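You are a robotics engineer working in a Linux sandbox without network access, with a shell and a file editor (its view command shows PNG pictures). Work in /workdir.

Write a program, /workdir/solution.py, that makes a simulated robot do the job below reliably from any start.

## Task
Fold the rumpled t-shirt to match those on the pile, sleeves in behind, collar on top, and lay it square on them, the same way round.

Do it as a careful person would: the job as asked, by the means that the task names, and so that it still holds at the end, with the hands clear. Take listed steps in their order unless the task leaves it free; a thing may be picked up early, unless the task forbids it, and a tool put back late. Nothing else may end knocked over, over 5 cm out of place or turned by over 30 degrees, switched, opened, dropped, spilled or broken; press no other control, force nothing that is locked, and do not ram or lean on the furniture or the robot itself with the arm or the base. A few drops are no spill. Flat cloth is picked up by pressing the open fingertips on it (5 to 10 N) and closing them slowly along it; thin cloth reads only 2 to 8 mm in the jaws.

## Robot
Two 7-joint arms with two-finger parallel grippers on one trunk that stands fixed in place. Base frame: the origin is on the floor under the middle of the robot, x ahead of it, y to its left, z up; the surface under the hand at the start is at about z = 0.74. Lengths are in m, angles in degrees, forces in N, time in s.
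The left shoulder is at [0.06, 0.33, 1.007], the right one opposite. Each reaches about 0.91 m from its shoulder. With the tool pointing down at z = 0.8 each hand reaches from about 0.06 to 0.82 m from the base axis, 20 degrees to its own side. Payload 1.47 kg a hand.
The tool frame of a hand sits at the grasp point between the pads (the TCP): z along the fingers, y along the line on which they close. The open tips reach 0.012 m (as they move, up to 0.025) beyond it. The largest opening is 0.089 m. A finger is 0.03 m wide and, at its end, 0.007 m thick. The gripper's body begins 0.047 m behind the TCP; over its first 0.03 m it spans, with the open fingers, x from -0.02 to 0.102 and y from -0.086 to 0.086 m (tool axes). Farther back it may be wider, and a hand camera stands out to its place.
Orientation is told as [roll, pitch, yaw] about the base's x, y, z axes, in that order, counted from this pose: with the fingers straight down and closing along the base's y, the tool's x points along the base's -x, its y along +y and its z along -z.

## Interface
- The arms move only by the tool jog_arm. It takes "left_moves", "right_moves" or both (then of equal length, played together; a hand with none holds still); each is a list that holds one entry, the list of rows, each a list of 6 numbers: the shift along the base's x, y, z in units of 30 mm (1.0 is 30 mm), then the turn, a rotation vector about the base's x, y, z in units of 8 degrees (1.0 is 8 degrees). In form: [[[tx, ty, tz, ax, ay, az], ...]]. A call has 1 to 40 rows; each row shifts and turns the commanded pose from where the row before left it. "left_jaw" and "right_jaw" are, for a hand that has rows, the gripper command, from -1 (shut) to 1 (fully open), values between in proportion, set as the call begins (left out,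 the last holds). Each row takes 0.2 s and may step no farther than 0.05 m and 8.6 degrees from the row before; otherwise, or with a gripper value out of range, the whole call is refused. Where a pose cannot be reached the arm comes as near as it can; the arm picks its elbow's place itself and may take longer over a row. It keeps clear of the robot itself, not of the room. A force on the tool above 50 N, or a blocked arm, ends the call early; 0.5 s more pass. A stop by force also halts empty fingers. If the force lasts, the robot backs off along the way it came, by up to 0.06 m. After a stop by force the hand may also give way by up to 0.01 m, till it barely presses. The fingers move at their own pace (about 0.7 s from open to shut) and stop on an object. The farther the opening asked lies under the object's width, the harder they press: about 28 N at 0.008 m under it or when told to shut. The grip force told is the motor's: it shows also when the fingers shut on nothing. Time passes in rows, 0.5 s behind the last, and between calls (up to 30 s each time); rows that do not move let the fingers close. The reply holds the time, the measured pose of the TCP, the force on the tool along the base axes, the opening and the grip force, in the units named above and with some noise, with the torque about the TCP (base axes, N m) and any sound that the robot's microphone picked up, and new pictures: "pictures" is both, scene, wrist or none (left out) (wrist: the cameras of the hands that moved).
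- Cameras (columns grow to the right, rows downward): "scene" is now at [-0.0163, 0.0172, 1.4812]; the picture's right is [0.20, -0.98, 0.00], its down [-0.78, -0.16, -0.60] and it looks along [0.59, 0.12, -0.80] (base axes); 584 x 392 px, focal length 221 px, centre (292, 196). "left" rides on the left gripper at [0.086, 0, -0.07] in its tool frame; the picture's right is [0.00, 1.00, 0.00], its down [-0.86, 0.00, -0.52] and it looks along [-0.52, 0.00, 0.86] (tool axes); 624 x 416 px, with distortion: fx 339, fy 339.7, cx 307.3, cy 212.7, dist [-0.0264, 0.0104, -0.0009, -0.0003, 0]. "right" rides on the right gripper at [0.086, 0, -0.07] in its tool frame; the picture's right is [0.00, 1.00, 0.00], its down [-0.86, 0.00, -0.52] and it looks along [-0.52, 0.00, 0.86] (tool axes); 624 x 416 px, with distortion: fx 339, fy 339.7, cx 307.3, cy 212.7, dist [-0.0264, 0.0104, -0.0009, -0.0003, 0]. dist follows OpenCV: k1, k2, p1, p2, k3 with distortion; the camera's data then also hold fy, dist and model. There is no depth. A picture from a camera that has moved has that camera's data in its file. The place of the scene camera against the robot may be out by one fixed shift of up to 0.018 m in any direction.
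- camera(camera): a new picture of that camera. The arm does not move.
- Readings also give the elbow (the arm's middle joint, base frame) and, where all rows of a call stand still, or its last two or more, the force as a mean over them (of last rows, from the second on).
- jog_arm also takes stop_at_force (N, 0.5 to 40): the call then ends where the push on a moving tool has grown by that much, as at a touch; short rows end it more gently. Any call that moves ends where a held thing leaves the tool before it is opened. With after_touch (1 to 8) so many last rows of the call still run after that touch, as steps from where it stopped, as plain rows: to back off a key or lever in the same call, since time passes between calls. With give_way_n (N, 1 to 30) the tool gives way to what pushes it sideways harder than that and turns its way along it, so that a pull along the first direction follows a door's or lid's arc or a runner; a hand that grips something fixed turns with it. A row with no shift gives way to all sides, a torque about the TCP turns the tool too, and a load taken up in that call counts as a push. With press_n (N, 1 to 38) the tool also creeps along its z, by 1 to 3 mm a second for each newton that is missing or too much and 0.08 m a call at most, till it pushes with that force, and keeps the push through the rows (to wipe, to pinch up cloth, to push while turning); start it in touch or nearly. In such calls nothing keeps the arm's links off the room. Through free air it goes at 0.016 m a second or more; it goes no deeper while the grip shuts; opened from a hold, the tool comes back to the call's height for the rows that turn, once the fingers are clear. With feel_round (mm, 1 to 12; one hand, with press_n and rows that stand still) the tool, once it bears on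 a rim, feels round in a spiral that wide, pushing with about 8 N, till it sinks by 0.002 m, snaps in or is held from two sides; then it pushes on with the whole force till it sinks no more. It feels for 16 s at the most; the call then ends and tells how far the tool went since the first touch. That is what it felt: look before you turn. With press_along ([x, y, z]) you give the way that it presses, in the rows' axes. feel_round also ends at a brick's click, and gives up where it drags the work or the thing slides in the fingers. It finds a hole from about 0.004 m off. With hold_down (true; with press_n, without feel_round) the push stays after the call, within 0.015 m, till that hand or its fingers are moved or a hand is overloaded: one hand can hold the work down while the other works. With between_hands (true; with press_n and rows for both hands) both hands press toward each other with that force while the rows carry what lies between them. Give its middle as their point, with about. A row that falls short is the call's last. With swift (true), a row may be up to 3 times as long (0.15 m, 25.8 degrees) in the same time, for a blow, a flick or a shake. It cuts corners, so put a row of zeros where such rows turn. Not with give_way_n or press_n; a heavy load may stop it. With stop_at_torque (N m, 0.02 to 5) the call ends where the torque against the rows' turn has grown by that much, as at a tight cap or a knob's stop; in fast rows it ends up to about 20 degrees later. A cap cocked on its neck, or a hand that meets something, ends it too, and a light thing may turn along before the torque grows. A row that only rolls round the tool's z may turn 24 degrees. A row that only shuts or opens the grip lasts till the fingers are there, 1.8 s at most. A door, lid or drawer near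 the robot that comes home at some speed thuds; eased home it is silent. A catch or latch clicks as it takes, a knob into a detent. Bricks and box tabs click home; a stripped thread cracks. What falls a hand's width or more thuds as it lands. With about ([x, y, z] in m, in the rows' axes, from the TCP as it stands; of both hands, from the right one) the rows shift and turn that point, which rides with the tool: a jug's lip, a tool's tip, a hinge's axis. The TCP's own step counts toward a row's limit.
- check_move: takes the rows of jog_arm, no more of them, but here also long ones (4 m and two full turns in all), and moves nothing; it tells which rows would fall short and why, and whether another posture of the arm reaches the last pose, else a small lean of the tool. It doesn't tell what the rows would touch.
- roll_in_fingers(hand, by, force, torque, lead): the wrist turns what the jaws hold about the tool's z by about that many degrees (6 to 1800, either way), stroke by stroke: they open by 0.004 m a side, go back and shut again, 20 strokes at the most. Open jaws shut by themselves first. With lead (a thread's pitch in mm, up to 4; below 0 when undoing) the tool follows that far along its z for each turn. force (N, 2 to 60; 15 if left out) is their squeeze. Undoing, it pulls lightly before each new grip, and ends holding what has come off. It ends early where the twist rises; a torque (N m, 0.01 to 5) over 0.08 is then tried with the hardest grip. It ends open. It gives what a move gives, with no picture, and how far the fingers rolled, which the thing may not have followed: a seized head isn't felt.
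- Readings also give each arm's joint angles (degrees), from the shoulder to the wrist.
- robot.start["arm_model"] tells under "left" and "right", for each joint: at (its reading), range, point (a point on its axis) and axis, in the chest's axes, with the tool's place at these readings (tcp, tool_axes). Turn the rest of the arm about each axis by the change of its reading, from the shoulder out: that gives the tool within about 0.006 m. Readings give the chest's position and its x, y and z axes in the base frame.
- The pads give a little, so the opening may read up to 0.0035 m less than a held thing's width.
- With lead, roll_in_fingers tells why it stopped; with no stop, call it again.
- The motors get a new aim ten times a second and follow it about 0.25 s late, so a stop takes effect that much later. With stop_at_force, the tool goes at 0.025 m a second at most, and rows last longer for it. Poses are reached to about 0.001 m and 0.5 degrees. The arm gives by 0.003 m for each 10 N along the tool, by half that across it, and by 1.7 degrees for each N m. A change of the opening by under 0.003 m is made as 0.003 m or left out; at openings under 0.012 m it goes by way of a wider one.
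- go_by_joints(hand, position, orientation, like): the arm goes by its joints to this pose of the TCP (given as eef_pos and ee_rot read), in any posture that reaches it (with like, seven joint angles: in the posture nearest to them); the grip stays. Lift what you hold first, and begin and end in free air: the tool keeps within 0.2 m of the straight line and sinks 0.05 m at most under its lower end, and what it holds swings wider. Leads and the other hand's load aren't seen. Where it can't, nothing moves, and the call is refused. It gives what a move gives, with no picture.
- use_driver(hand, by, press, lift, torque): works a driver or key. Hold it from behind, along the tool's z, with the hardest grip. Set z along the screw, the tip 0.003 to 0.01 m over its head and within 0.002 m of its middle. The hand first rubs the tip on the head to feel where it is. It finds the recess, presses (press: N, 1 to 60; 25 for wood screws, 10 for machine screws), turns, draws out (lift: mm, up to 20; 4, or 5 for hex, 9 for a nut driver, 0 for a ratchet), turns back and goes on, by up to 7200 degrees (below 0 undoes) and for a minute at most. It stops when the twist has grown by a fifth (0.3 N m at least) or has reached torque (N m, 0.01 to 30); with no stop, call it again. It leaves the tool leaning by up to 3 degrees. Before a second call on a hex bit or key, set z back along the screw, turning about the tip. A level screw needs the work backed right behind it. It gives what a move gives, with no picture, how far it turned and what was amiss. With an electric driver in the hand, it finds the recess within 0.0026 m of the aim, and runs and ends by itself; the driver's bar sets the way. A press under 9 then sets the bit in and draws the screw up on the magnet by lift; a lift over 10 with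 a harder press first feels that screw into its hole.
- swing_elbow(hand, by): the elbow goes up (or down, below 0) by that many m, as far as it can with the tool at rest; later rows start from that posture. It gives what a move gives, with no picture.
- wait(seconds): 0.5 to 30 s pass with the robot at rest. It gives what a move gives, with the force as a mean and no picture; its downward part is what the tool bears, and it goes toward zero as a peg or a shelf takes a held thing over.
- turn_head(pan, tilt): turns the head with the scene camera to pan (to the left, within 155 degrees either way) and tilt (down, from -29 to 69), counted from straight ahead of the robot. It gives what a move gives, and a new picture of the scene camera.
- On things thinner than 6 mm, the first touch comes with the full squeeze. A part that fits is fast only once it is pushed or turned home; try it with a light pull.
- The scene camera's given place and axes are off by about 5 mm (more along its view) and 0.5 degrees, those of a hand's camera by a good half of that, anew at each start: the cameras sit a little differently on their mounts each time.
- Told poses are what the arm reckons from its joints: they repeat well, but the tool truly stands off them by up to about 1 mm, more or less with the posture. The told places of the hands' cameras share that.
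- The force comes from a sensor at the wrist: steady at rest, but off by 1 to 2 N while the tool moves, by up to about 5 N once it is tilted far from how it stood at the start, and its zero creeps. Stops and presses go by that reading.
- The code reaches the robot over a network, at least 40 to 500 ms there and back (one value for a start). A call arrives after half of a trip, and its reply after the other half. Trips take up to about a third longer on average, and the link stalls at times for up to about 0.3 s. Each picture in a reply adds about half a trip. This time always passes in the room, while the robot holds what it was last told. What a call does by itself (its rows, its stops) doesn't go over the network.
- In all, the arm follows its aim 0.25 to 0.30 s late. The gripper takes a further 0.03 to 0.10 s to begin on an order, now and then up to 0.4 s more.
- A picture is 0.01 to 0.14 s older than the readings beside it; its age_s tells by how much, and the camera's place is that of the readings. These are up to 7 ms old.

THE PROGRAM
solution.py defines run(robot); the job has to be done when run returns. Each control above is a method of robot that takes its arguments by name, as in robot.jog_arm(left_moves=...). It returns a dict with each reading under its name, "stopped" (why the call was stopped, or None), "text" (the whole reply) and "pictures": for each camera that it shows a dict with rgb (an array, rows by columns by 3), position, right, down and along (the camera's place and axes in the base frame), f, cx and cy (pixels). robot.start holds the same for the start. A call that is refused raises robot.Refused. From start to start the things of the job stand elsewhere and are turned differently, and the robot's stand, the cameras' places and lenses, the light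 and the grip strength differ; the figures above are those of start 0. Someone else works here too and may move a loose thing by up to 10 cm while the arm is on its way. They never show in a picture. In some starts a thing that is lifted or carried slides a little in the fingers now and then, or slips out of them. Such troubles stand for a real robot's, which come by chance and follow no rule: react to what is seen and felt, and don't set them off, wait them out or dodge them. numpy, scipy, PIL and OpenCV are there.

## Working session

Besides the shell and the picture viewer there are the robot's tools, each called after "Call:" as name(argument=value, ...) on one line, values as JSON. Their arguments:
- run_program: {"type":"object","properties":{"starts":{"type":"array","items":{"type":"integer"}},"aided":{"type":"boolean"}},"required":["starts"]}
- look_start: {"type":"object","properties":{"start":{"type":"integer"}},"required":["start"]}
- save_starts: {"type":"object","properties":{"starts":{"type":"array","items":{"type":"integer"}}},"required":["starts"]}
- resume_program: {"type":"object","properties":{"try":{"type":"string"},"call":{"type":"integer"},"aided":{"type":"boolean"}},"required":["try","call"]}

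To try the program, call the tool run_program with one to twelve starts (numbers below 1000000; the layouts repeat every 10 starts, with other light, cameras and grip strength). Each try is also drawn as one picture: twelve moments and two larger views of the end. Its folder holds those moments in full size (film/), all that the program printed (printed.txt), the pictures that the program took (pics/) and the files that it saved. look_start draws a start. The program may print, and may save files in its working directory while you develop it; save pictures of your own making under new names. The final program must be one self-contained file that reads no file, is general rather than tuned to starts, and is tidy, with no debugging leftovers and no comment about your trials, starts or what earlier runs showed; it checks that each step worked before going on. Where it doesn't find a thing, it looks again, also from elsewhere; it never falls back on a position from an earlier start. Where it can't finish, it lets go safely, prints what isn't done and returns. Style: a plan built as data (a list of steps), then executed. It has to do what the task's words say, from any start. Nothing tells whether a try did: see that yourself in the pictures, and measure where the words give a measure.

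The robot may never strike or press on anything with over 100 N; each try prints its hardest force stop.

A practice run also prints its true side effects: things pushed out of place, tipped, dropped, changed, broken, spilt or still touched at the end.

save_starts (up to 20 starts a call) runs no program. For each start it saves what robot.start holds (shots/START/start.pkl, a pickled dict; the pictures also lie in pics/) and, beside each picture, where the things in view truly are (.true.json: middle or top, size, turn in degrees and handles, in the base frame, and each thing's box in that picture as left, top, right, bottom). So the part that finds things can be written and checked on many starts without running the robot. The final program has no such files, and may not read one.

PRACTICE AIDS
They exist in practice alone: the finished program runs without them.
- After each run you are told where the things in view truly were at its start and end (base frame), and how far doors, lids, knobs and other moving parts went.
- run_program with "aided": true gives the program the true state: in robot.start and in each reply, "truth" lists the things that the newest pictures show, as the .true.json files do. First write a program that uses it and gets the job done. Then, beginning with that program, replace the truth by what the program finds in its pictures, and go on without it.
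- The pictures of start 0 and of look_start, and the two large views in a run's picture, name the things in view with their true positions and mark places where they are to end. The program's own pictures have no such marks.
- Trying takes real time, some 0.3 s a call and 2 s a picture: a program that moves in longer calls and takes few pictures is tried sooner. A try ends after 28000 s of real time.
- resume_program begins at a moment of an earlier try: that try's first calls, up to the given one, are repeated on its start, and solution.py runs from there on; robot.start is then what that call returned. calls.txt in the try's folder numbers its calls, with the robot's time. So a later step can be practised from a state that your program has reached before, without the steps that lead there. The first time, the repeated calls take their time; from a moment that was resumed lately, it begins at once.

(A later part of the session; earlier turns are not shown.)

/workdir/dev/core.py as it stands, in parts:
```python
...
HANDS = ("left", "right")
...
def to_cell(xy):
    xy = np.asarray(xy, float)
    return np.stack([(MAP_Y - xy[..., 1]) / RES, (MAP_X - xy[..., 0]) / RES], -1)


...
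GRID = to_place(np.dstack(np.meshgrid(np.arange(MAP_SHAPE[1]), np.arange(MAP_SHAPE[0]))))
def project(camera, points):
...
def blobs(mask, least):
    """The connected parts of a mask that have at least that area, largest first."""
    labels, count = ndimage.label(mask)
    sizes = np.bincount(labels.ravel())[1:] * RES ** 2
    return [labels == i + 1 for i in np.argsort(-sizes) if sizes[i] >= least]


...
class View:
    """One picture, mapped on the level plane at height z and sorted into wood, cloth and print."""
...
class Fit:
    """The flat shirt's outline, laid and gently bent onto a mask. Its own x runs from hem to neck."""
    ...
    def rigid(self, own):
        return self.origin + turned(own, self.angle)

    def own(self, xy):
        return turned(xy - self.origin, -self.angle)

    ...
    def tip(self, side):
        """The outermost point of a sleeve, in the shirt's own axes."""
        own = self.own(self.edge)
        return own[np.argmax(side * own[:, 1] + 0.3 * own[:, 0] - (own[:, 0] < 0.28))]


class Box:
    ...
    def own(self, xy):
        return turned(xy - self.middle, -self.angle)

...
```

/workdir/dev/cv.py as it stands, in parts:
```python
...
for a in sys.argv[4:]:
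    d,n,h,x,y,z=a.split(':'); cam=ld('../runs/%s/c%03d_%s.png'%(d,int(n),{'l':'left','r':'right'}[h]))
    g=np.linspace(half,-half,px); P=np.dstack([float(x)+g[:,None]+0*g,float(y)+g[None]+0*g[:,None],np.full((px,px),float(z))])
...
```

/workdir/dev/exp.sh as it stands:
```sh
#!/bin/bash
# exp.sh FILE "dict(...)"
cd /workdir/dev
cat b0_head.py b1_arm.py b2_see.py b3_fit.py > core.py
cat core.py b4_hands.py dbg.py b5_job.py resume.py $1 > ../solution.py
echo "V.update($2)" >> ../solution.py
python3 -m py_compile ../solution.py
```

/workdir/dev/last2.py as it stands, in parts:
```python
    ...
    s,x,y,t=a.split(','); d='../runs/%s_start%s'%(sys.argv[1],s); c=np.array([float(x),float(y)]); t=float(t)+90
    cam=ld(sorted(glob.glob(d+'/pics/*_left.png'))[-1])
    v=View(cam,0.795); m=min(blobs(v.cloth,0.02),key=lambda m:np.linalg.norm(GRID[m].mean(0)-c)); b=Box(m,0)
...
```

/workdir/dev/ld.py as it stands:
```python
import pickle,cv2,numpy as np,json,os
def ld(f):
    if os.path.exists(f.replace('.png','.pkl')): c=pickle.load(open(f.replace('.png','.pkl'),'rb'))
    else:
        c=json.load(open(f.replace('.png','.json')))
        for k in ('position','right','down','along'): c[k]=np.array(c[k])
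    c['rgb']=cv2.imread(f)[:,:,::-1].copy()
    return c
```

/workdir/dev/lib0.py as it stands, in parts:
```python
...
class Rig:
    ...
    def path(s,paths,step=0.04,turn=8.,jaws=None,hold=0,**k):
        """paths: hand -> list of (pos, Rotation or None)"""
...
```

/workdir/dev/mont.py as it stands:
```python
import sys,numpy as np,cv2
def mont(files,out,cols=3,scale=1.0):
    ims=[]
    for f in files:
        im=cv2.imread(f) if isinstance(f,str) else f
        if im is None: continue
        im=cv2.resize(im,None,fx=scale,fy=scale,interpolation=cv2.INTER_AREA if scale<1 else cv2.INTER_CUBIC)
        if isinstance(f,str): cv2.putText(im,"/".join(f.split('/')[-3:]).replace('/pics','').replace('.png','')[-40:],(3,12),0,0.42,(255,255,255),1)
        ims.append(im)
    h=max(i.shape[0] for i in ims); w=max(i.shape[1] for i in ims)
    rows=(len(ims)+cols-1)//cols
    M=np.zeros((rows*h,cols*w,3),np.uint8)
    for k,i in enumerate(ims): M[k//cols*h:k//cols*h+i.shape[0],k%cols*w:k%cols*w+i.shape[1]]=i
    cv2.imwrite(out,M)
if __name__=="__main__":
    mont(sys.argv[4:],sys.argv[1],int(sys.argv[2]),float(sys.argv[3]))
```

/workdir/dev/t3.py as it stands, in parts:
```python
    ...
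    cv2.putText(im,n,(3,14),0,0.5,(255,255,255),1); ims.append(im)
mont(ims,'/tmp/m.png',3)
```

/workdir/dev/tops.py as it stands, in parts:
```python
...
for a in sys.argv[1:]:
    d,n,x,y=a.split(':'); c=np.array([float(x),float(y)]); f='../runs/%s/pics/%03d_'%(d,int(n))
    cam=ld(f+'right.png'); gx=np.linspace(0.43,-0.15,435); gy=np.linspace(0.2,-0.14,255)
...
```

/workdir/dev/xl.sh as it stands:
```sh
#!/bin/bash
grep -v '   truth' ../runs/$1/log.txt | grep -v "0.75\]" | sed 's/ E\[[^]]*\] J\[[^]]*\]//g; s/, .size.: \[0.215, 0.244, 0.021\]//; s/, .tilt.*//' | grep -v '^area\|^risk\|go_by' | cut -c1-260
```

```bash
cd /workdir/dev; ./xl.sh 053_start101
```

```text
variant {'over': ((0.12, 0.05), (0.06, 0.0525), (0, 0.055), (-0.03, 0.0475), (-0.06, 0.04)), 'last': 0.022, 'end': 0, 'speed': 0.16, 'split': True, 'wide': 0.96, 'layout': 1, 'at': [0.485, 0.075]}
pile [0.488 0.075] [0.228 0.206] angle 0.7 flare 1.9 jut 0.003 print 0.0035 [-0.047  0.008] creases 17
packet [0.758 0.078] [0.224 0.208] angle 0.3 flare -2.5 jut 0.014 print 0.0045 [-0.037 -0.013] creases 33
STEP draw it onto the pile
3 jog_arm t 243.6 real 1.0 stop None |l [0.665, 0.1584, 0.8269] [0.0, -0.1, -109.9] F[0.1, -0.3, 0.2] o0.06 g0.0 |r [0.6733, 0.0105, 0.8282] [0.1, -4.9, 110.0] F[-0.6, -0.5, 0.2] o0.0604 g0.1
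4 jog_arm t 244.8 real 4.8 stop None |l [0.6655, 0.1594, 0.7753] [0.0, -0.1, -109.9] F[0.1, 0.1, 1.8] o0.0604 g0.3 |r [0.672, 0.012, 0.7753] [-0.1, -5.0, 110.6] F[-0.4, -0.3, 0.2] o0.0604 g0.1
5 jog_arm t 246.1 real 6.8 stop None |l [0.6658, 0.159, 0.7734] [0.3, 0.0, -109.9] F[-0.1, 0.2, 3.7] o0.0604 g0.2 |r [0.6724, 0.0121, 0.7704] [-0.3, -4.9, 110.6] F[-0.9, -0.5, 3.0] o0.0604 g0.4
6 jog_arm t 248.8 real 19.1 stop None |l [0.6679, 0.1574, 0.7752] [0.5, 0.1, -109.8] F[2.2, -2.0, 6.1] o0.008 g18.4 |r [0.6732, 0.0135, 0.7733] [-0.7, -5.1, 110.8] F[0.5, 1.7, 5.9] o0.0084 g18.1
7 jog_arm t 249.8 real 9.8 stop None |l [0.6608, 0.1584, 0.8135] [-0.5, -0.4, -109.9] F[1.0, -3.5, -0.5] o0.0076 g17.5 |r [0.6719, 0.0042, 0.8136] [-2.4, -0.4, 109.9] F[-0.6, 3.6, -0.2] o0.0076 g16.5
8 jog_arm t 251.3 real 11.4 stop None |l [0.6079, 0.1598, 0.8519] [0.0, 0.5, -109.1] F[0.6, -1.9, 0.3] o0.0076 g17.3 |r [0.6097, 0.009, 0.8527] [0.0, 0.0, 110.9] F[0.1, 1.6, 0.0] o0.0076 g16.7
   piletruth {'centre': [0.485, 0.077, 0.771], 'yaw': -91.0
9 jog_arm t 252.8 real 11.9 stop None |l [0.5465, 0.1568, 0.8534] [0.1, -0.2, -109.3] F[0.8, -1.0, -0.1] o0.0076 g17.7 |r [0.5482, 0.009, 0.8522] [0.1, -0.1, 110.3] F[-0.2, 1.1, 0.2] o0.0076 g16.7
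   piletruth {'centre': [0.483, 0.077, 0.771], 'yaw': -91.0
10 jog_arm t 254.1 real 10.2 stop None |l [0.4873, 0.1565, 0.8562] [0.1, -0.2, -109.3] F[0.5, -1.3, 0.1] o0.0076 g17.1 |r [0.4884, 0.008, 0.8559] [0.1, 0.3, 111.0] F[-0.5, 0.7, 0.1] o0.0076 g16.6
   piletruth {'centre': [0.483, 0.077, 0.771], 'yaw': -91.0
11 jog_arm t 255.2 real 8.9 stop None |l [0.4561, 0.1552, 0.8493] [-0.1, 0.2, -109.3] F[0.1, -0.6, 0.1] o0.0076 g17.1 |r [0.4587, 0.0084, 0.8492] [0.0, -0.3, 110.4] F[-0.3, 0.3, -0.1] o0.0076 g16.7
   piletruth {'centre': [0.483, 0.077, 0.771], 'yaw': -91.0
12 jog_arm t 256.3 real 22.0 stop None |l [0.4269, 0.156, 0.8405] [-0.1, 0.2, -109.3] F[0.5, -1.2, 0.3] o0.0076 g17.2 |r [0.4283, 0.0075, 0.8409] [0.1, 0.2, 110.9] F[0.0, 0.8, -0.4] o0.0076 g16.8
   piletruth {'centre': [0.483, 0.077, 0.771], 'yaw': -91.0
13 jog_arm t 257.6 real 12.8 stop None |l [0.3944, 0.1546, 0.8236] [0.2, -0.2, -109.3] F[1.5, -0.6, 0.8] o0.0076 g16.9 |r [0.405, 0.0085, 0.8238] [-0.1, 0.2, 110.9] F[0.0, 0.5, 0.5] o0.0076 g16.7
   piletruth {'centre': [0.483, 0.077, 0.771], 'yaw': -91.0
14 jog_arm t 259.9 real 24.8 stop None |l [0.3933, 0.1552, 0.8828] [-0.1, -0.1, -109.3] F[0.7, 0.0, 0.2] o0.0344 g0.0 |r [0.4043, 0.0078, 0.8829] [-0.1, 0.1, 110.6] F[0.2, -0.2, -0.4] o0.0348 g0.1
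15 jog_arm t 261.2 real 4.0 stop None |l [0.441, 0.2938, 1.0095] [0.0, -0.3, -109.3] F[0.4, -0.1, -0.3] o0.0344 g0.0 |r [0.4398, -0.0267, 1.0096] [0.0, -0.1, 110.6] F[-0.1, -0.3, -0.6] o0.0348 g0.1
18 jog_arm t 267.1 real 4.1 stop None |l [0.4298, 0.3037, 1.2998] [0.1, 42.0, -179.9] F[0.1, -1.4, 1.1] o0.0 g17.3 |r [0.4299, -0.0364, 1.3005] [-0.1, 42.0, -180.0] F[0.0, 0.0, 0.1] o0.0 g17.4
pile [0.489 0.069] [0.24  0.213] angle 0.5 flare -3.0 jut 0.013 print 0.0050 [-0.056 -0.008] creases 26
STEP pat it smooth
END None
```

```bash
cd /workdir/dev; ./exp.sh x_draw2.py "dict(layout=1, at=[0.485,0.075], over=((0.12,0.07),(0,0.07),(-0.075,0.045)))"
```

```text
(no output)
```

Call:
resume_program(try="051_start101", call=97, aided=true)

```text
start 101: the program ran to its end; ended at 262 s after 13 calls; force stops 0; side effects: club pile was pushed out of place; picture: runs/054_start101/film.png
truly, at the start (base frame, m): rumpled orange t-shirt middle [0.662, 0.251, 0.766], its own corners (two of the hem, then the upper outer ends) [[0.611, 0.219, 0.746], [0.63, 0.27, 0.742], [0.677, 0.219, 0.741], [0.637, 0.395, 0.747]], the middle of its top edge [0.695, 0.295, 0.742], 20% lying open; folded orange t-shirt middle [0.605, 0.607, 0.771], turned -89.0 degrees; folded orange t-shirt middle [0.613, 0.612, 0.75], turned -91.0 degrees
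truly, at the end (base frame, m): rumpled orange t-shirt middle [0.473, 0.073, 0.793], its own corners (two of the hem, then the upper outer ends) [[0.601, 0.103, 0.799], [0.588, 0.01, 0.795], [0.491, 0.104, 0.789], [0.447, 0.19, 0.772]], the middle of its top edge [0.573, 0.081, 0.789], 29% lying open
```

```bash
cd /workdir/dev; ./xl.sh 054_start101 | tail -9; ./exp.sh x_draw2.py "dict(layout=1, at=[0.485,0.075], speed=0.09)"
```

```text
7 jog_arm t 249.8 real 13.5 stop None |l [0.6608, 0.1584, 0.8135] [-0.5, -0.4, -109.9] F[1.0, -3.5, -0.5] o0.0076 g17.5 |r [0.6719, 0.0042, 0.8136] [-2.4, -0.4, 109.9] F[-0.6, 3.6, -0.2] o0.0076 g16.5
8 jog_arm t 252.7 real 30.4 stop None |l [0.3959, 0.157, 0.825] [0.1, 0.2, -109.1] F[1.4, -1.4, 0.7] o0.0076 g17.3 |r [0.4065, 0.0072, 0.8241] [0.2, -0.1, 110.9] F[-0.4, 1.6, 0.7] o0.0076 g16.8
   piletruth {'centre': [0.483, 0.077, 0.771], 'yaw': -91.0
9 jog_arm t 254.8 real 18.4 stop None |l [0.3951, 0.1582, 0.8841] [0.0, 0.2, -109.0] F[-0.2, 0.5, 0.1] o0.0344 g0.0 |r [0.406, 0.0064, 0.8833] [0.2, -0.1, 110.9] F[-0.3, -0.6, -0.3] o0.0348 g0.1
10 jog_arm t 256.2 real 4.3 stop None |l [0.4403, 0.2931, 1.0106] [0.1, 0.2, -109.0] F[0.2, 0.0, 0.2] o0.0344 g0.1 |r [0.4396, -0.0261, 1.0103] [0.0, 0.3, 110.8] F[-0.6, -0.1, 0.3] o0.0348 g0.0
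13 jog_arm t 261.9 real 2.4 stop None |l [0.43, 0.3034, 1.2998] [0.1, 42.0, -179.7] F[0.1, -1.4, 1.3] o0.0 g16.8 |r [0.4298, -0.0366, 1.3003] [-0.1, 41.9, 179.9] F[-0.2, -0.3, 0.5] o0.0 g17.1
pile [0.488 0.069] [0.241 0.214] angle -0.8 flare -3.7 jut 0.014 print 0.0050 [-0.055 -0.008] creases 26
STEP pat it smooth
END None
```

Call:
resume_program(try="051_start101", call=97, aided=true)

```text
start 101: the program ran to its end; ended at 265 s after 13 calls; force stops 0; side effects: club pile was pushed out of place; picture: runs/055_start101/film.png
truly, at the start (base frame, m): rumpled orange t-shirt middle [0.662, 0.251, 0.766], its own corners (two of the hem, then the upper outer ends) [[0.611, 0.219, 0.746], [0.63, 0.27, 0.742], [0.677, 0.219, 0.741], [0.637, 0.395, 0.747]], the middle of its top edge [0.695, 0.295, 0.742], 20% lying open; folded orange t-shirt middle [0.605, 0.607, 0.771], turned -89.0 degrees; folded orange t-shirt middle [0.613, 0.612, 0.75], turned -91.0 degrees
truly, at the end (base frame, m): rumpled orange t-shirt middle [0.473, 0.075, 0.793], its own corners (two of the hem, then the upper outer ends) [[0.599, 0.109, 0.799], [0.588, 0.012, 0.795], [0.491, 0.108, 0.79], [0.439, 0.187, 0.764]], the middle of its top edge [0.572, 0.086, 0.789], 29% lying open
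```

```bash
cd /workdir/dev; ./xl.sh 055_start101 | tail -9
```

```text
7 jog_arm t 250.7 real 13.7 stop None |l [0.6613, 0.1586, 0.8142] [-0.6, -0.4, -109.9] F[0.4, -3.5, -0.3] o0.0084 g19.5 |r [0.671, 0.0044, 0.8137] [-2.4, -0.4, 110.5] F[-0.6, 2.9, 0.0] o0.008 g17.5
8 jog_arm t 255.2 real 46.8 stop None |l [0.3959, 0.157, 0.8239] [0.0, 0.1, -108.9] F[1.7, -2.2, 0.9] o0.0084 g19.7 |r [0.4072, 0.0063, 0.8245] [0.1, 0.2, 110.6] F[0.0, 1.7, 0.4] o0.008 g17.5
   piletruth {'centre': [0.482, 0.077, 0.771], 'yaw': -91.0
9 jog_arm t 258.3 real 26.9 stop None |l [0.3957, 0.1571, 0.8823] [-0.3, 0.5, -108.9] F[0.4, 0.1, 0.3] o0.0352 g0.0 |r [0.4068, 0.0055, 0.8839] [0.2, 0.2, 110.6] F[-0.5, 0.1, 0.3] o0.0348 g0.1
10 jog_arm t 259.7 real 1.2 stop None |l [0.44, 0.2944, 1.0104] [0.2, -0.1, -108.9] F[0.2, -0.4, 0.5] o0.0352 g0.1 |r [0.4404, -0.0266, 1.0096] [0.1, 0.1, 110.6] F[-0.4, 0.0, -0.1] o0.0348 g0.0
13 jog_arm t 265.2 real 2.4 stop None |l [0.4303, 0.3035, 1.2996] [-0.1, 41.8, -180.0] F[0.3, -1.5, 1.1] o0.0 g15.7 |r [0.4301, -0.0364, 1.3003] [-0.1, 42.0, -179.9] F[0.1, 0.0, 0.1] o0.0 g17.2
pile [0.491 0.07 ] [0.239 0.215] angle 1.4 flare -3.2 jut 0.010 print 0.0051 [-0.06  -0.008] creases 24
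STEP pat it smooth
END None
```

```bash
cd /workdir/dev; ./exp.sh x_draw2.py "dict(layout=1, at=[0.485,0.075])"; cat > sides.py <<'E'
"""sides.py RUN:n ... top views after the side folds, with the bump of each side over its straight line"""
import sys,glob,os,re
from core import *
from ld import ld
from mont import mont
ims=[]
for a in sys.argv[1:]:
    d,n=a.split(':'); f='../runs/%s/pics/%03d_'%(d,int(n))
    if not os.path.exists(f+'left.png'): f='../runs/%s/c%03d_'%(d,int(n))
    A,B=[View(ld(f+h+'.png')) for h in HANDS]
    m=blobs((A.cloth|B.cloth)&~A.wood&~B.wood,0.01)[0]
    c=GRID[m].mean(0); fit=Fit(m,180,0.103,-0.103); up,ac=fit.own(fit.edge).T; o=[]
    for s in (-1,1):
        k=(np.abs(up-0.225)<=0.175)&(s*ac>0); 
        o.append('%d/%d'%(((s*ac).max()-0.103)*1e3,((s*ac).max()-np.median((s*ac)[k]))*1e3))
    r,cc=to_cell(c)[::-1].astype(int); im=A.rgb[max(r-135,0):r+135,cc-75:cc+75,::-1].clip(0,255).astype(np.uint8).copy()
    im=cv2.resize(im,None,fx=1.25,fy=1.25); cv2.putText(im,d.split('start')[1]+' '+' '.join(o),(3,14),0,0.5,(255,255,255),1); ims.append(im)
mont(ims,'/tmp/m.png',10)
E
for r in ../runs/051_*; do echo $(basename $r) $(ls $r/pics | grep right.png | cut -c1-3); done
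```

```text
051_start100 000 004 010 030 049 068 086 103 120 134 148 162 173 174 190 200
051_start101 000 004 010 030 050 069 084 099 113 125 126 141 152
051_start102 000 004 010 031 052 071 086 102 116 129 132 149 161
051_start103 000 005 012 033 054 074 093 111 128 143 156 169 180 182 197 210
051_start104 000 004 010 030 049 068 083 098 113 125 126 141 152
051_start105 000 005 012 034 053 072 088 103 117 129 130 146 159
051_start106 000 005 011 032 053 071 087 105 119 132 136 152 164
051_start107 000 004 012 033 055 074 089 104 118 131 134 150 162 175 186 202 219 235 252 268 283 299 314 328 342 355 366 369 385 404 424 441 450 458 467
051_start108 000 004 012 033 053 072 087 103 117 130 133 149 161
051_start109 000 005 012 033 054 073 089 104 118 130 131 147 160
```

Call:
resume_program(try="051_start101", call=97, aided=true)

```text
start 101: the program ran to its end; ended at 264 s after 13 calls; force stops 0; side effects: club pile was pushed out of place; picture: runs/056_start101/film.png
truly, at the start (base frame, m): rumpled orange t-shirt middle [0.662, 0.251, 0.766], its own corners (two of the hem, then the upper outer ends) [[0.611, 0.219, 0.746], [0.63, 0.27, 0.742], [0.677, 0.219, 0.741], [0.637, 0.395, 0.747]], the middle of its top edge [0.695, 0.295, 0.742], 20% lying open; folded orange t-shirt middle [0.605, 0.607, 0.771], turned -89.0 degrees; folded orange t-shirt middle [0.613, 0.612, 0.75], turned -91.0 degrees
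truly, at the end (base frame, m): rumpled orange t-shirt middle [0.472, 0.075, 0.793], its own corners (two of the hem, then the upper outer ends) [[0.599, 0.11, 0.798], [0.588, 0.013, 0.795], [0.491, 0.107, 0.79], [0.439, 0.187, 0.764]], the middle of its top edge [0.572, 0.086, 0.79], 29% lying open
```

```bash
cd /workdir/dev; ./xl.sh 056_start101 | tail -9
```

```text
7 jog_arm t 250.7 real 14.0 stop None |l [0.6613, 0.1586, 0.8142] [-0.6, -0.4, -109.9] F[0.4, -3.5, -0.3] o0.0084 g19.5 |r [0.671, 0.0044, 0.8137] [-2.4, -0.4, 110.5] F[-0.6, 2.9, 0.0] o0.008 g17.5
8 jog_arm t 253.6 real 31.3 stop None |l [0.3957, 0.1573, 0.8239] [0.2, 0.4, -109.2] F[1.5, -1.9, 0.7] o0.0084 g19.7 |r [0.4067, 0.0066, 0.8239] [0.0, 0.1, 110.5] F[-0.1, 1.6, 1.0] o0.008 g17.5
   piletruth {'centre': [0.484, 0.077, 0.771], 'yaw': -91.0
9 jog_arm t 256.7 real 25.3 stop None |l [0.3953, 0.1577, 0.8833] [0.1, 0.3, -109.2] F[0.2, 0.2, 0.1] o0.0352 g0.0 |r [0.4067, 0.0061, 0.8834] [0.1, 0.1, 110.5] F[-0.3, -0.4, 0.0] o0.0348 g0.1
10 jog_arm t 258.0 real 1.1 stop None |l [0.4404, 0.2935, 1.0091] [-0.2, -0.1, -109.1] F[0.7, 0.1, -0.3] o0.0352 g0.1 |r [0.4398, -0.0266, 1.0097] [0.1, 0.0, 110.5] F[0.1, 0.4, -0.7] o0.0348 g0.0
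13 jog_arm t 263.6 real 2.2 stop None |l [0.43, 0.3037, 1.2999] [0.1, 41.8, -179.9] F[0.3, -1.2, 1.0] o0.0 g15.2 |r [0.4299, -0.0363, 1.3] [0.2, 42.2, -180.0] F[0.0, 0.0, 0.5] o0.0 g17.1
pile [0.491 0.071] [0.239 0.216] angle 1.5 flare -3.6 jut 0.009 print 0.0051 [-0.061 -0.008] creases 27
STEP pat it smooth
END None
```

```bash
cd /workdir/dev; cat last.py | head -40; python3 last.py ../runs/049_* ../runs/044_* 2>&1 | cut -c1-200; python3 sides.py 051_start100:148 051_start101:99 051_start102:102 051_start103:156 051_start104:98 051_start105:103 051_start106:105 051_start107:104 051_start107:342 051_start108:103 051_start109:104 049_start80:74 049_start81:74 049_start82:77 049_start83:77 049_start84:74 049_start85:78 049_start86:78 049_start87:78 049_start88:78 049_start89:79 050_start90:75 050_start91:105 050_start92:77 050_start93:78 050_start94:74 050_start95:80 050_start96:77 050_start97:78 050_start97:456
```

```text
import sys
from stages import *
n=int(sys.argv[1]); px=int(sys.argv[2]); cols=int(sys.argv[3]); ims=[]
for d in sys.argv[4:]:
    T=truths(d); row=[tile(d,k,f,T,px) for k,f in pics(d)[-n:]]
    ims+=row+[np.zeros((8,8,3),np.uint8)]*(n-len(row))
mont(ims,'/tmp/m.png',cols)
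Traceback (most recent call last):
  File "/workdir/dev/last.py", line 3, in <module>
    n=int(sys.argv[1]); px=int(sys.argv[2]); cols=int(sys.argv[3]); ims=[]
ValueError: invalid literal for int() with base 10: '../runs/049_start80'
```

View /tmp/m.png

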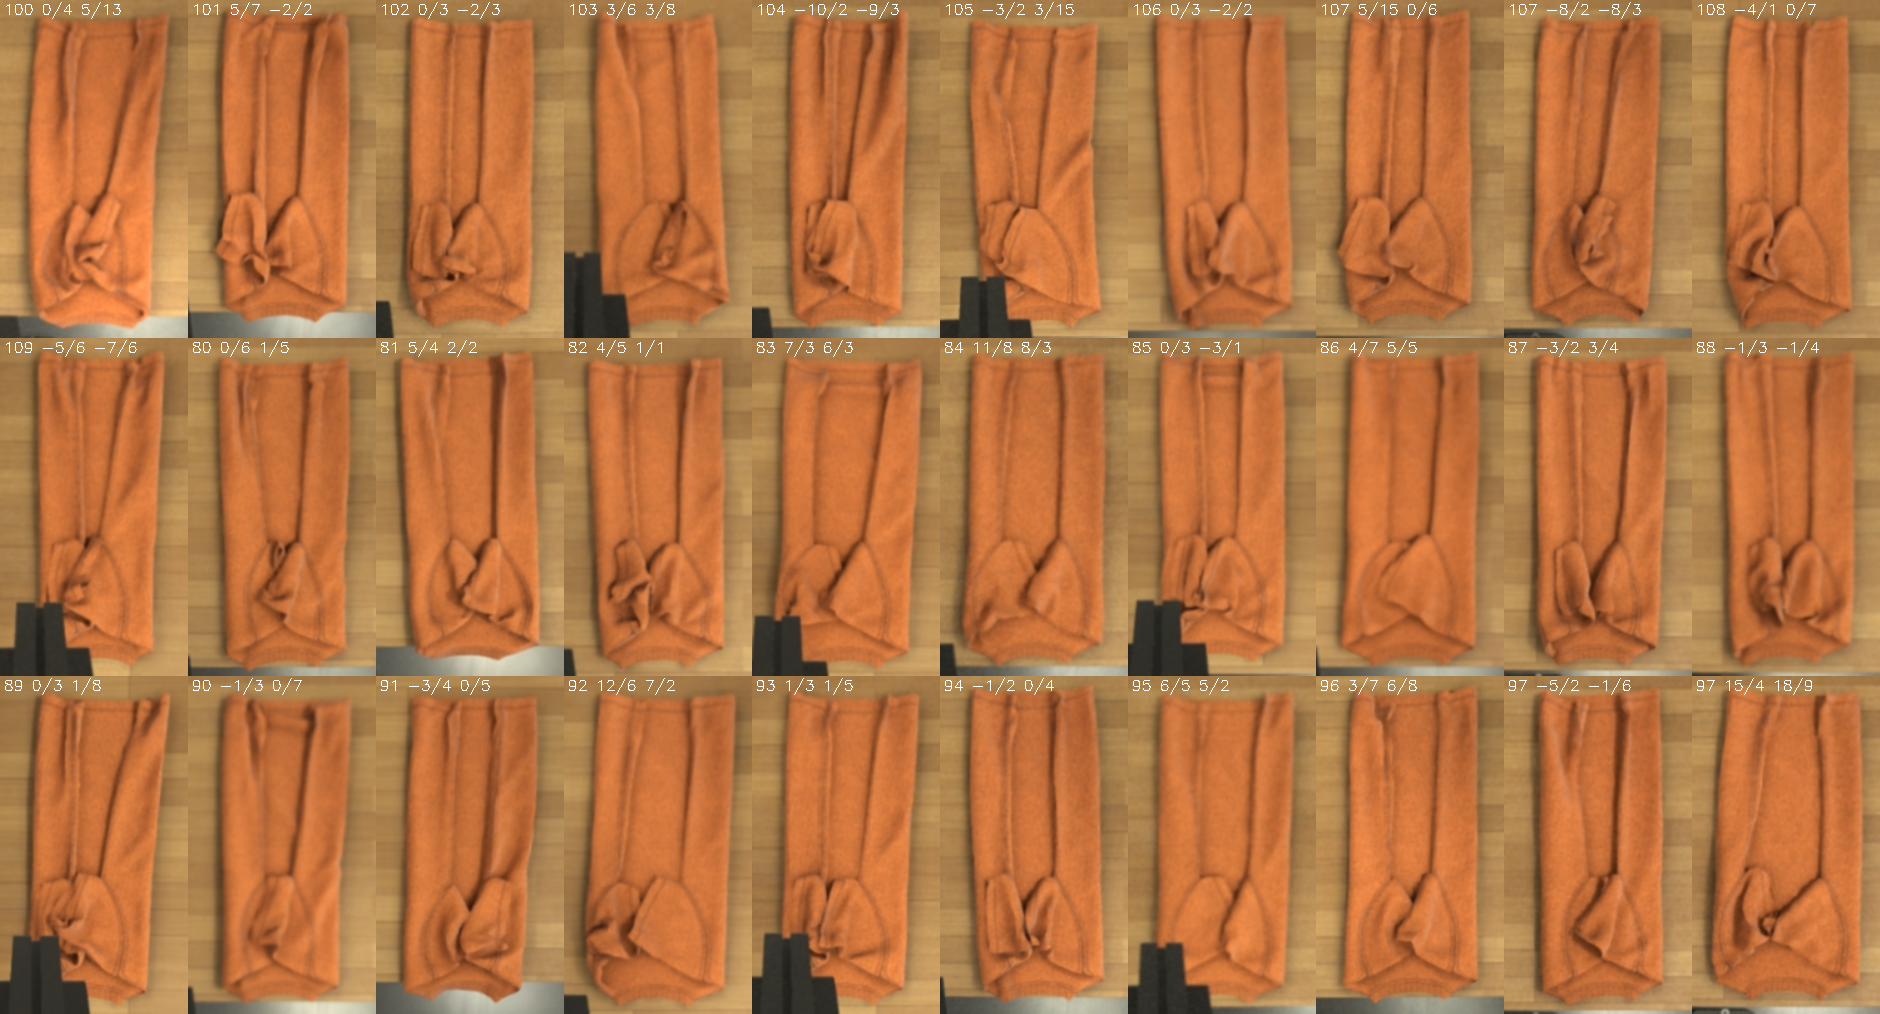

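```bash
cd /workdir/dev; sed -i 's/r,cc=to_cell(c)\[::-1\].astype(int); im=A.rgb\[max(r-135,0):r+135,cc-75:cc+75/r,cc=to_cell(c)[::-1].astype(int); W=int(os.environ.get("W",75)); im=A.rgb[max(r-135,0):r+135,cc-W:cc+W/' sides.py; python3 sides.py 051_start100:134 051_start101:84 051_start102:86 051_start103:143 051_start104:83 051_start105:88 051_start106:87 051_start107:89 051_start107:328 051_start108:87 051_start109:89 049_start80:62 049_start81:62 049_start82:64 049_start83:65 049_start84:62 049_start85:66 049_start86:65 049_start87:65 049_start88:65 049_start89:67 050_start90:63 050_start91:93 050_start92:64 050_start93:66 050_start94:62 050_start95:68 050_start96:64 050_start97:65 050_start97:443; cp /tmp/m.png /tmp/m1.png;  grep -A22 'STEP fold the left' ../runs/049_start87/log.txt | grep -v truth | sed 's/ E\[[^]]*\] J\[[^]]*\]//g' | cut -c1-280; grep -A22 'STEP fold the right' ../runs/049_start87/log.txt | grep -v truth | sed 's/ E\[[^]]*\] J\[[^]]*\]//g' | cut -c1-280
```

```text
STEP fold the left side in
neck [0.319 0.069] 0.0
risk 0.0 {'left': (180, [3.0, 26.0, 0.0, 76.0, -0.0, 79.0, 3.0]), 'right': (180, [64.0, 3.0, -25.0, 107.0, 1.0, 71.0, -2.0])}
54 go_by_joints t 160.7 real 3.0 stop None |l [0.6598, 0.2992, 1.0101] [0.1, 0.2, 179.7] F[-0.3, -0.1, 0.5] o0.0 g22.4 |r [0.3404, -0.0309, 1.3003] [0.1, 41.9, -180.0] F[0.0, -0.1, -0.2] o0.0 g20.5
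55 go_by_joints t 162.7 real 2.1 stop None |l [0.6598, 0.2993, 1.0102] [0.1, 0.1, 179.7] F[0.1, -0.4, 0.0] o0.0 g22.5 |r [0.4405, -0.0212, 1.0099] [0.3, -0.1, -140.3] F[0.4, -0.1, 0.0] o0.0 g20.1
56 jog_arm t 164.3 real 1.3 stop None |l [0.7779, 0.2354, 0.83] [-0.1, 10.2, 180.0] F[0.3, -0.4, 1.4] o0.0299 g0.0 |r [0.4097, 0.2703, 0.8288] [-0.2, 25.0, -140.1] F[0.4, -0.2, 1.0] o0.0299 g0.1
57 jog_arm t 166.1 real 9.3 stop None |l [0.7749, 0.2362, 0.7698] [0.0, 9.9, 180.0] F[-0.3, 0.3, 2.1] o0.0299 g0.3 |r [0.4059, 0.2713, 0.7718] [-0.1, 25.3, -140.3] F[0.2, 0.4, 1.9] o0.0299 g0.1
58 jog_arm t 167.3 real 8.8 stop None |l [0.7752, 0.2359, 0.7694] [0.1, 9.9, 179.9] F[-2.5, 0.2, 5.9] o0.0299 g0.6 |r [0.406, 0.2717, 0.7713] [0.1, 25.4, -140.2] F[-0.1, -0.8, 5.5] o0.0299 g0.4
59 jog_arm t 169.5 real 18.4 stop None |l [0.7752, 0.2349, 0.7692] [0.3, 10.1, 179.9] F[-1.4, -1.6, 6.5] o0.0024 g28.4 |r [0.4082, 0.27, 0.7713] [0.3, 25.3, -140.3] F[1.6, -2.1, 5.8] o0.0041 g28.0
60 jog_arm t 172.4 real 21.0 stop None |l [0.7672, 0.1226, 0.7743] [2.9, 11.2, -179.8] F[-0.2, 0.3, 0.6] o0.0024 g28.1 |r [0.4053, 0.0887, 0.7777] [-5.2, 24.5, -140.8] F[0.0, 0.4, 2.5] o0.0037 g27.5
61 jog_arm t 174.6 real 14.4 stop None |l [0.7671, 0.1077, 0.8352] [3.0, 11.1, 180.0] F[0.3, 0.2, 0.4] o0.0394 g0.2 |r [0.4051, 0.0728, 0.8361] [-5.2, 24.5, -140.8] F[0.0, 0.3, -0.5] o0.0394 g0.0
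62 jog_arm t 176.1 real 1.2 stop None |l [0.6599, 0.2994, 1.0096] [0.0, 0.4, 179.9] F[-0.6, -0.1, 0.1] o0.0394 g0.1 |r [0.4401, -0.0209, 1.0103] [0.2, 0.1, -140.0] F[-0.7, 0.2, -0.4] o0.0394 g0.1
63 go_by_joints t 178.5 real 2.7 stop None |l [0.3398, 0.3086, 1.2998] [0.2, 42.0, -179.7] F[-0.1, 0.0, 0.1] o0.0394 g0.0 |r [0.4396, -0.0208, 1.01] [0.3, 0.0, -139.9] F[-0.1, 0.0, -0.1] o0.0394 g0.1
STEP fold the right side in
neck [0.319 0.069] 0.002
risk 2.33 {'left': (0, [34.0, -21.0, -26.0, 128.0, -9.0, 71.0, -27.0]), 'right': (0, [22.0, 39.0, -0.0, 55.0, 0.0, 86.0, 22.0])}
risk 0.0 {'left': (0, [56.0, -27.0, -44.0, 128.0, -19.0, 73.0, -18.0]), 'right': (0, [22.0, 39.0, -0.0, 55.0, 0.0, 86.0, 22.0])}
66 go_by_joints t 184.2 real 2.3 stop None |l [0.44, 0.2989, 1.0097] [0.1, -0.1, 139.9] F[-0.4, 0.1, 0.2] o0.0 g22.6 |r [0.3401, -0.0312, 1.2996] [0.0, 41.8, -179.9] F[0.1, 0.0, -0.7] o0.0 g23.1
67 go_by_joints t 186.2 real 3.3 stop None |l [0.4401, 0.2988, 1.0097] [0.0, 0.1, 140.1] F[-0.4, 0.1, 0.0] o0.0 g23.0 |r [0.6598, -0.0868, 1.0094] [-0.1, 0.1, -179.9] F[-0.4, 0.3, -0.6] o0.0 g22.5
68 jog_arm t 189.0 real 2.0 stop None |l [0.402, -0.1317, 0.8257] [-0.2, 34.8, 139.6] F[-0.3, 0.0, 0.1] o0.0299 g0.0 |r [0.7768, -0.087, 0.8268] [-0.1, 14.9, 179.6] F[0.0, 0.0, -0.4] o0.0299 g0.0
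69 jog_arm t 190.8 real 7.5 stop None |l [0.4011, -0.133, 0.7733] [-0.1, 35.2, 140.1] F[0.6, 0.4, 1.9] o0.0299 g0.4 |r [0.7766, -0.0869, 0.7746] [0.4, 15.0, -179.7] F[-0.1, -0.1, -0.1] o0.0299 g0.1
70 jog_arm t 192.0 real 6.7 stop None |l [0.4014, -0.1331, 0.7728] [-0.2, 35.2, 140.1] F[-0.7, 1.6, 6.1] o0.0299 g0.9 |r [0.7774, -0.0864, 0.7696] [0.2, 15.1, -179.7] F[-1.4, -0.5, 3.9] o0.0299 g0.0
71 jog_arm t 194.2 real 18.3 stop None |l [0.4026, -0.1324, 0.7729] [0.2, 35.4, 140.5] F[1.6, 1.9, 5.7] o0.0041 g27.4 |r [0.7777, -0.0846, 0.7693] [0.0, 15.3, -179.7] F[-2.7, -0.3, 6.4] o0.0024 g27.9
72 jog_arm t 196.8 real 21.4 stop None |l [0.4035, 0.0525, 0.7782] [-0.7, 35.0, 139.4] F[0.2, -1.4, 2.8] o0.0041 g27.5 |r [0.7664, 0.0024, 0.7754] [-10.5, 21.5, 178.0] F[0.1, 0.6, 0.6] o0.0024 g27.9
73 jog_arm t 199.7 real 20.7 stop None |l [0.4037, 0.0675, 0.8365] [-1.0, 34.6, 139.2] F[-0.1, -0.2, 0.1] o0.0401 g0.1 |r [0.7647, 0.0164, 0.833] [-10.8, 21.1, 177.8] F[-0.3, -0.2, -0.1] o0.0394 g0.0
74 jog_arm t 201.2 real 2.9 stop None |l [0.4398, 0.2991, 1.0099] [0.0, 0.4, 139.7] F[0.3, 0.3, -0.6] o0.0401 g0.0 |r [0.6603, -0.0212, 1.008] [-2.8, 5.6, 179.5] F[0.3, 0.6, -1.3] o0.0394 g0.1
75 go_by_joints t 207.8 real 5.6 stop None |l [0.3401, 0.3088, 1.2995] [-0.2, 42.0, -179.9] F[-0.3, -0.2, -0.1] o0.0401 g0.0 |r [0.66, -0.0215, 1.0092] [-2.7, 5.5, 179.5] F[0.1, 0.1, -0.2] o0.0394 g0.0
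```

View /tmp/m1.png

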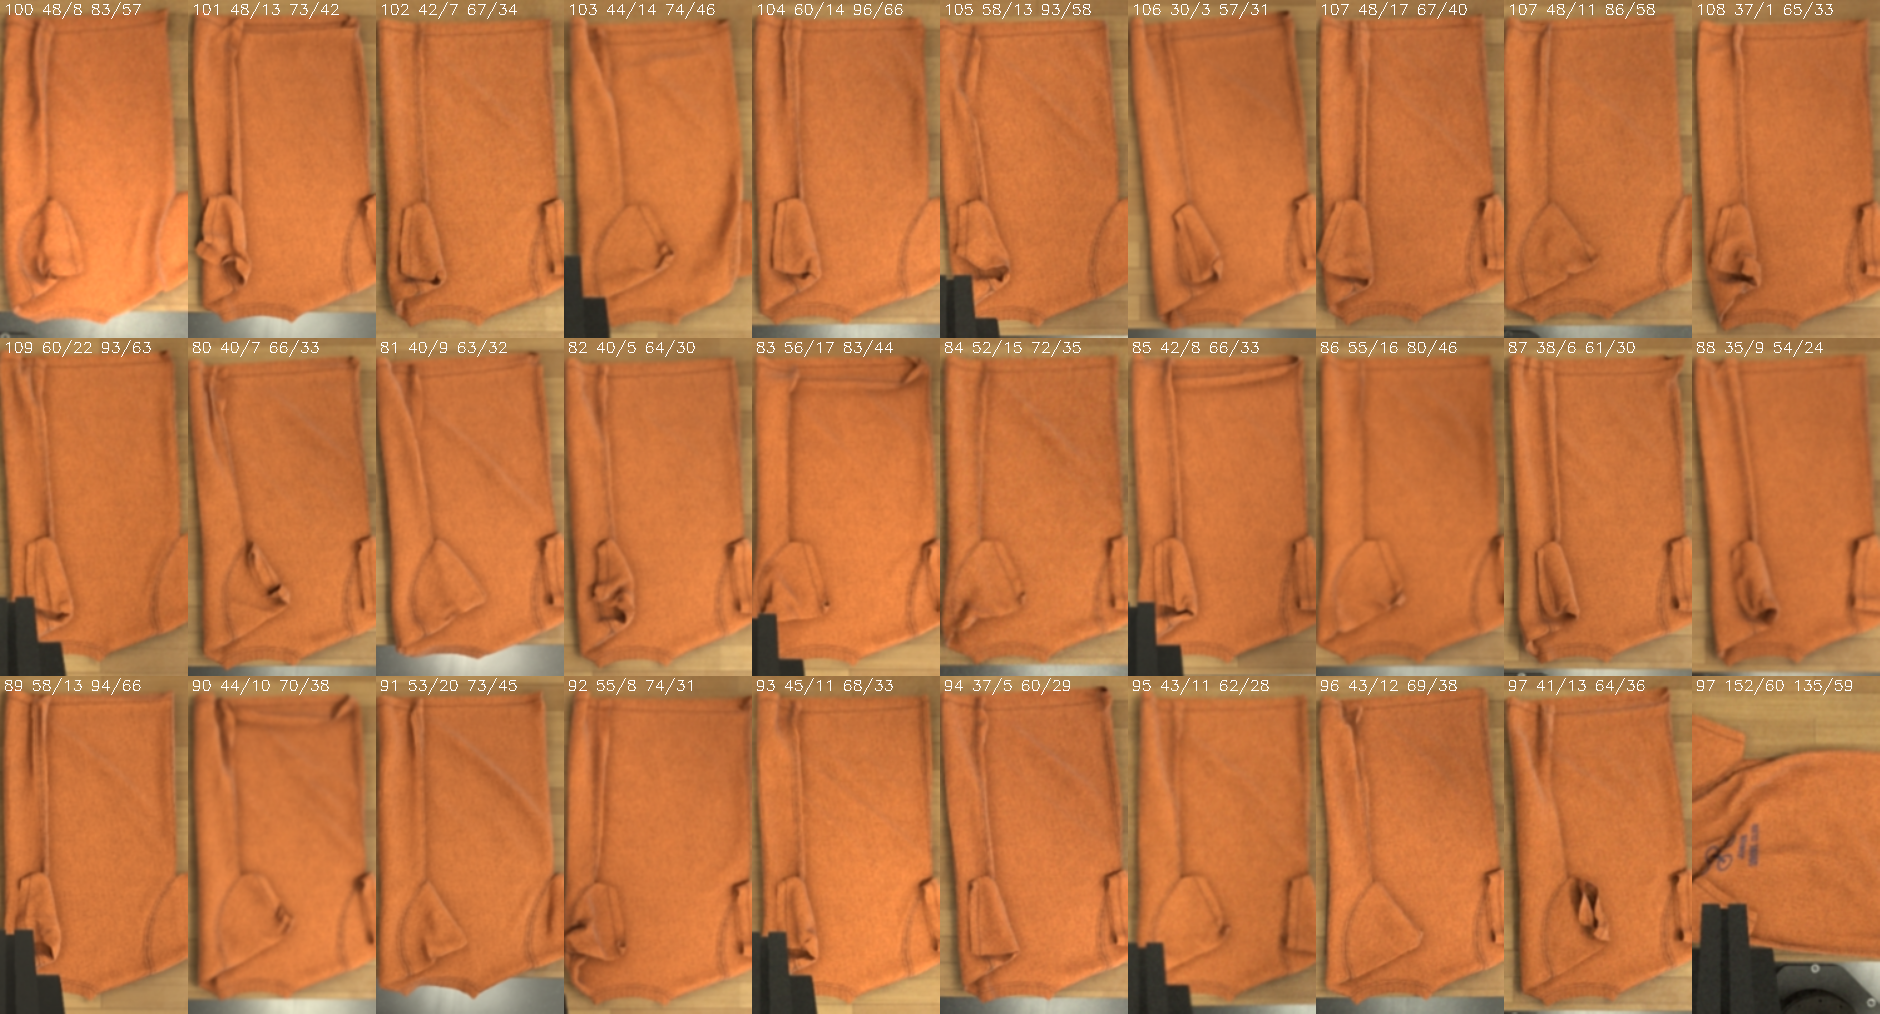

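```bash
cd /workdir/dev; cat > slv.py <<'E'
"""slv.py RUN:n ... close top view of the left sleeve of the flat shirt"""
import sys,glob,os,re
from core import *
from ld import ld
from mont import mont
ims=[]
for a in sys.argv[1:]:
    d,n=a.split(':'); f='../runs/%s/pics/%03d_'%(d,int(n))
    if not os.path.exists(f+'left.png'): f='../runs/%s/c%03d_'%(d,int(n))
    A,B=[View(ld(f+h+'.png')) for h in HANDS]
    m=blobs((A.cloth|B.cloth)&~A.wood&~B.wood&(GRID[...,1]<GRID[A.cloth&B.cloth][:,1].mean()+0.6),0.08)[0]
    fit=Fit(m,180); c=fit.rigid([0.35,-0.19])
    g=np.linspace(0.12,-0.12,185); P=np.dstack([c[0]+g[:,None]+0*g,c[1]+g[None]+0*g[:,None],np.full((185,185),0.745)])
    u,v=project(B.camera,P); im=cv2.remap(B.camera['rgb'][:,:,::-1].copy(),u,v,cv2.INTER_CUBIC)
    im=np.clip(im*(200/np.percentile(im[...,2],90)),0,255).astype(np.uint8)
    cv2.putText(im,d.split('start')[1]+' %d %d'%(-fit.tip(-1)[1]*1e3,fit.tip(1)[1]*1e3),(3,14),0,0.5,(255,255,255),1); ims.append(im)
mont(ims,'/tmp/m.png',10)
E
A=""; for r in 80 81 82 83 84 85 86 87 88 89; do n=$(grep -B12 -m1 'STEP fold the left' ../runs/049_start$r/log.txt | grep -E '^[0-9]+ ' | tail -1 | cut -d' ' -f1); A="$A 049_start$r:$n"; done; for r in 90 91 92 93 94 95 96 97 98; do n=$(grep -B12 -m1 'STEP fold the left' ../runs/050_start$r/log.txt | grep -E '^[0-9]+ ' | tail -1 | cut -d' ' -f1); A="$A 050_start$r:$n"; done; python3 slv.py 051_start100:120 051_start101:69 051_start102:71 051_start103:128 051_start104:68 051_start105:72 051_start106:71 051_start107:74 051_start107:314 051_start108:72 051_start109:73 $A
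```

```text
(no output)
```

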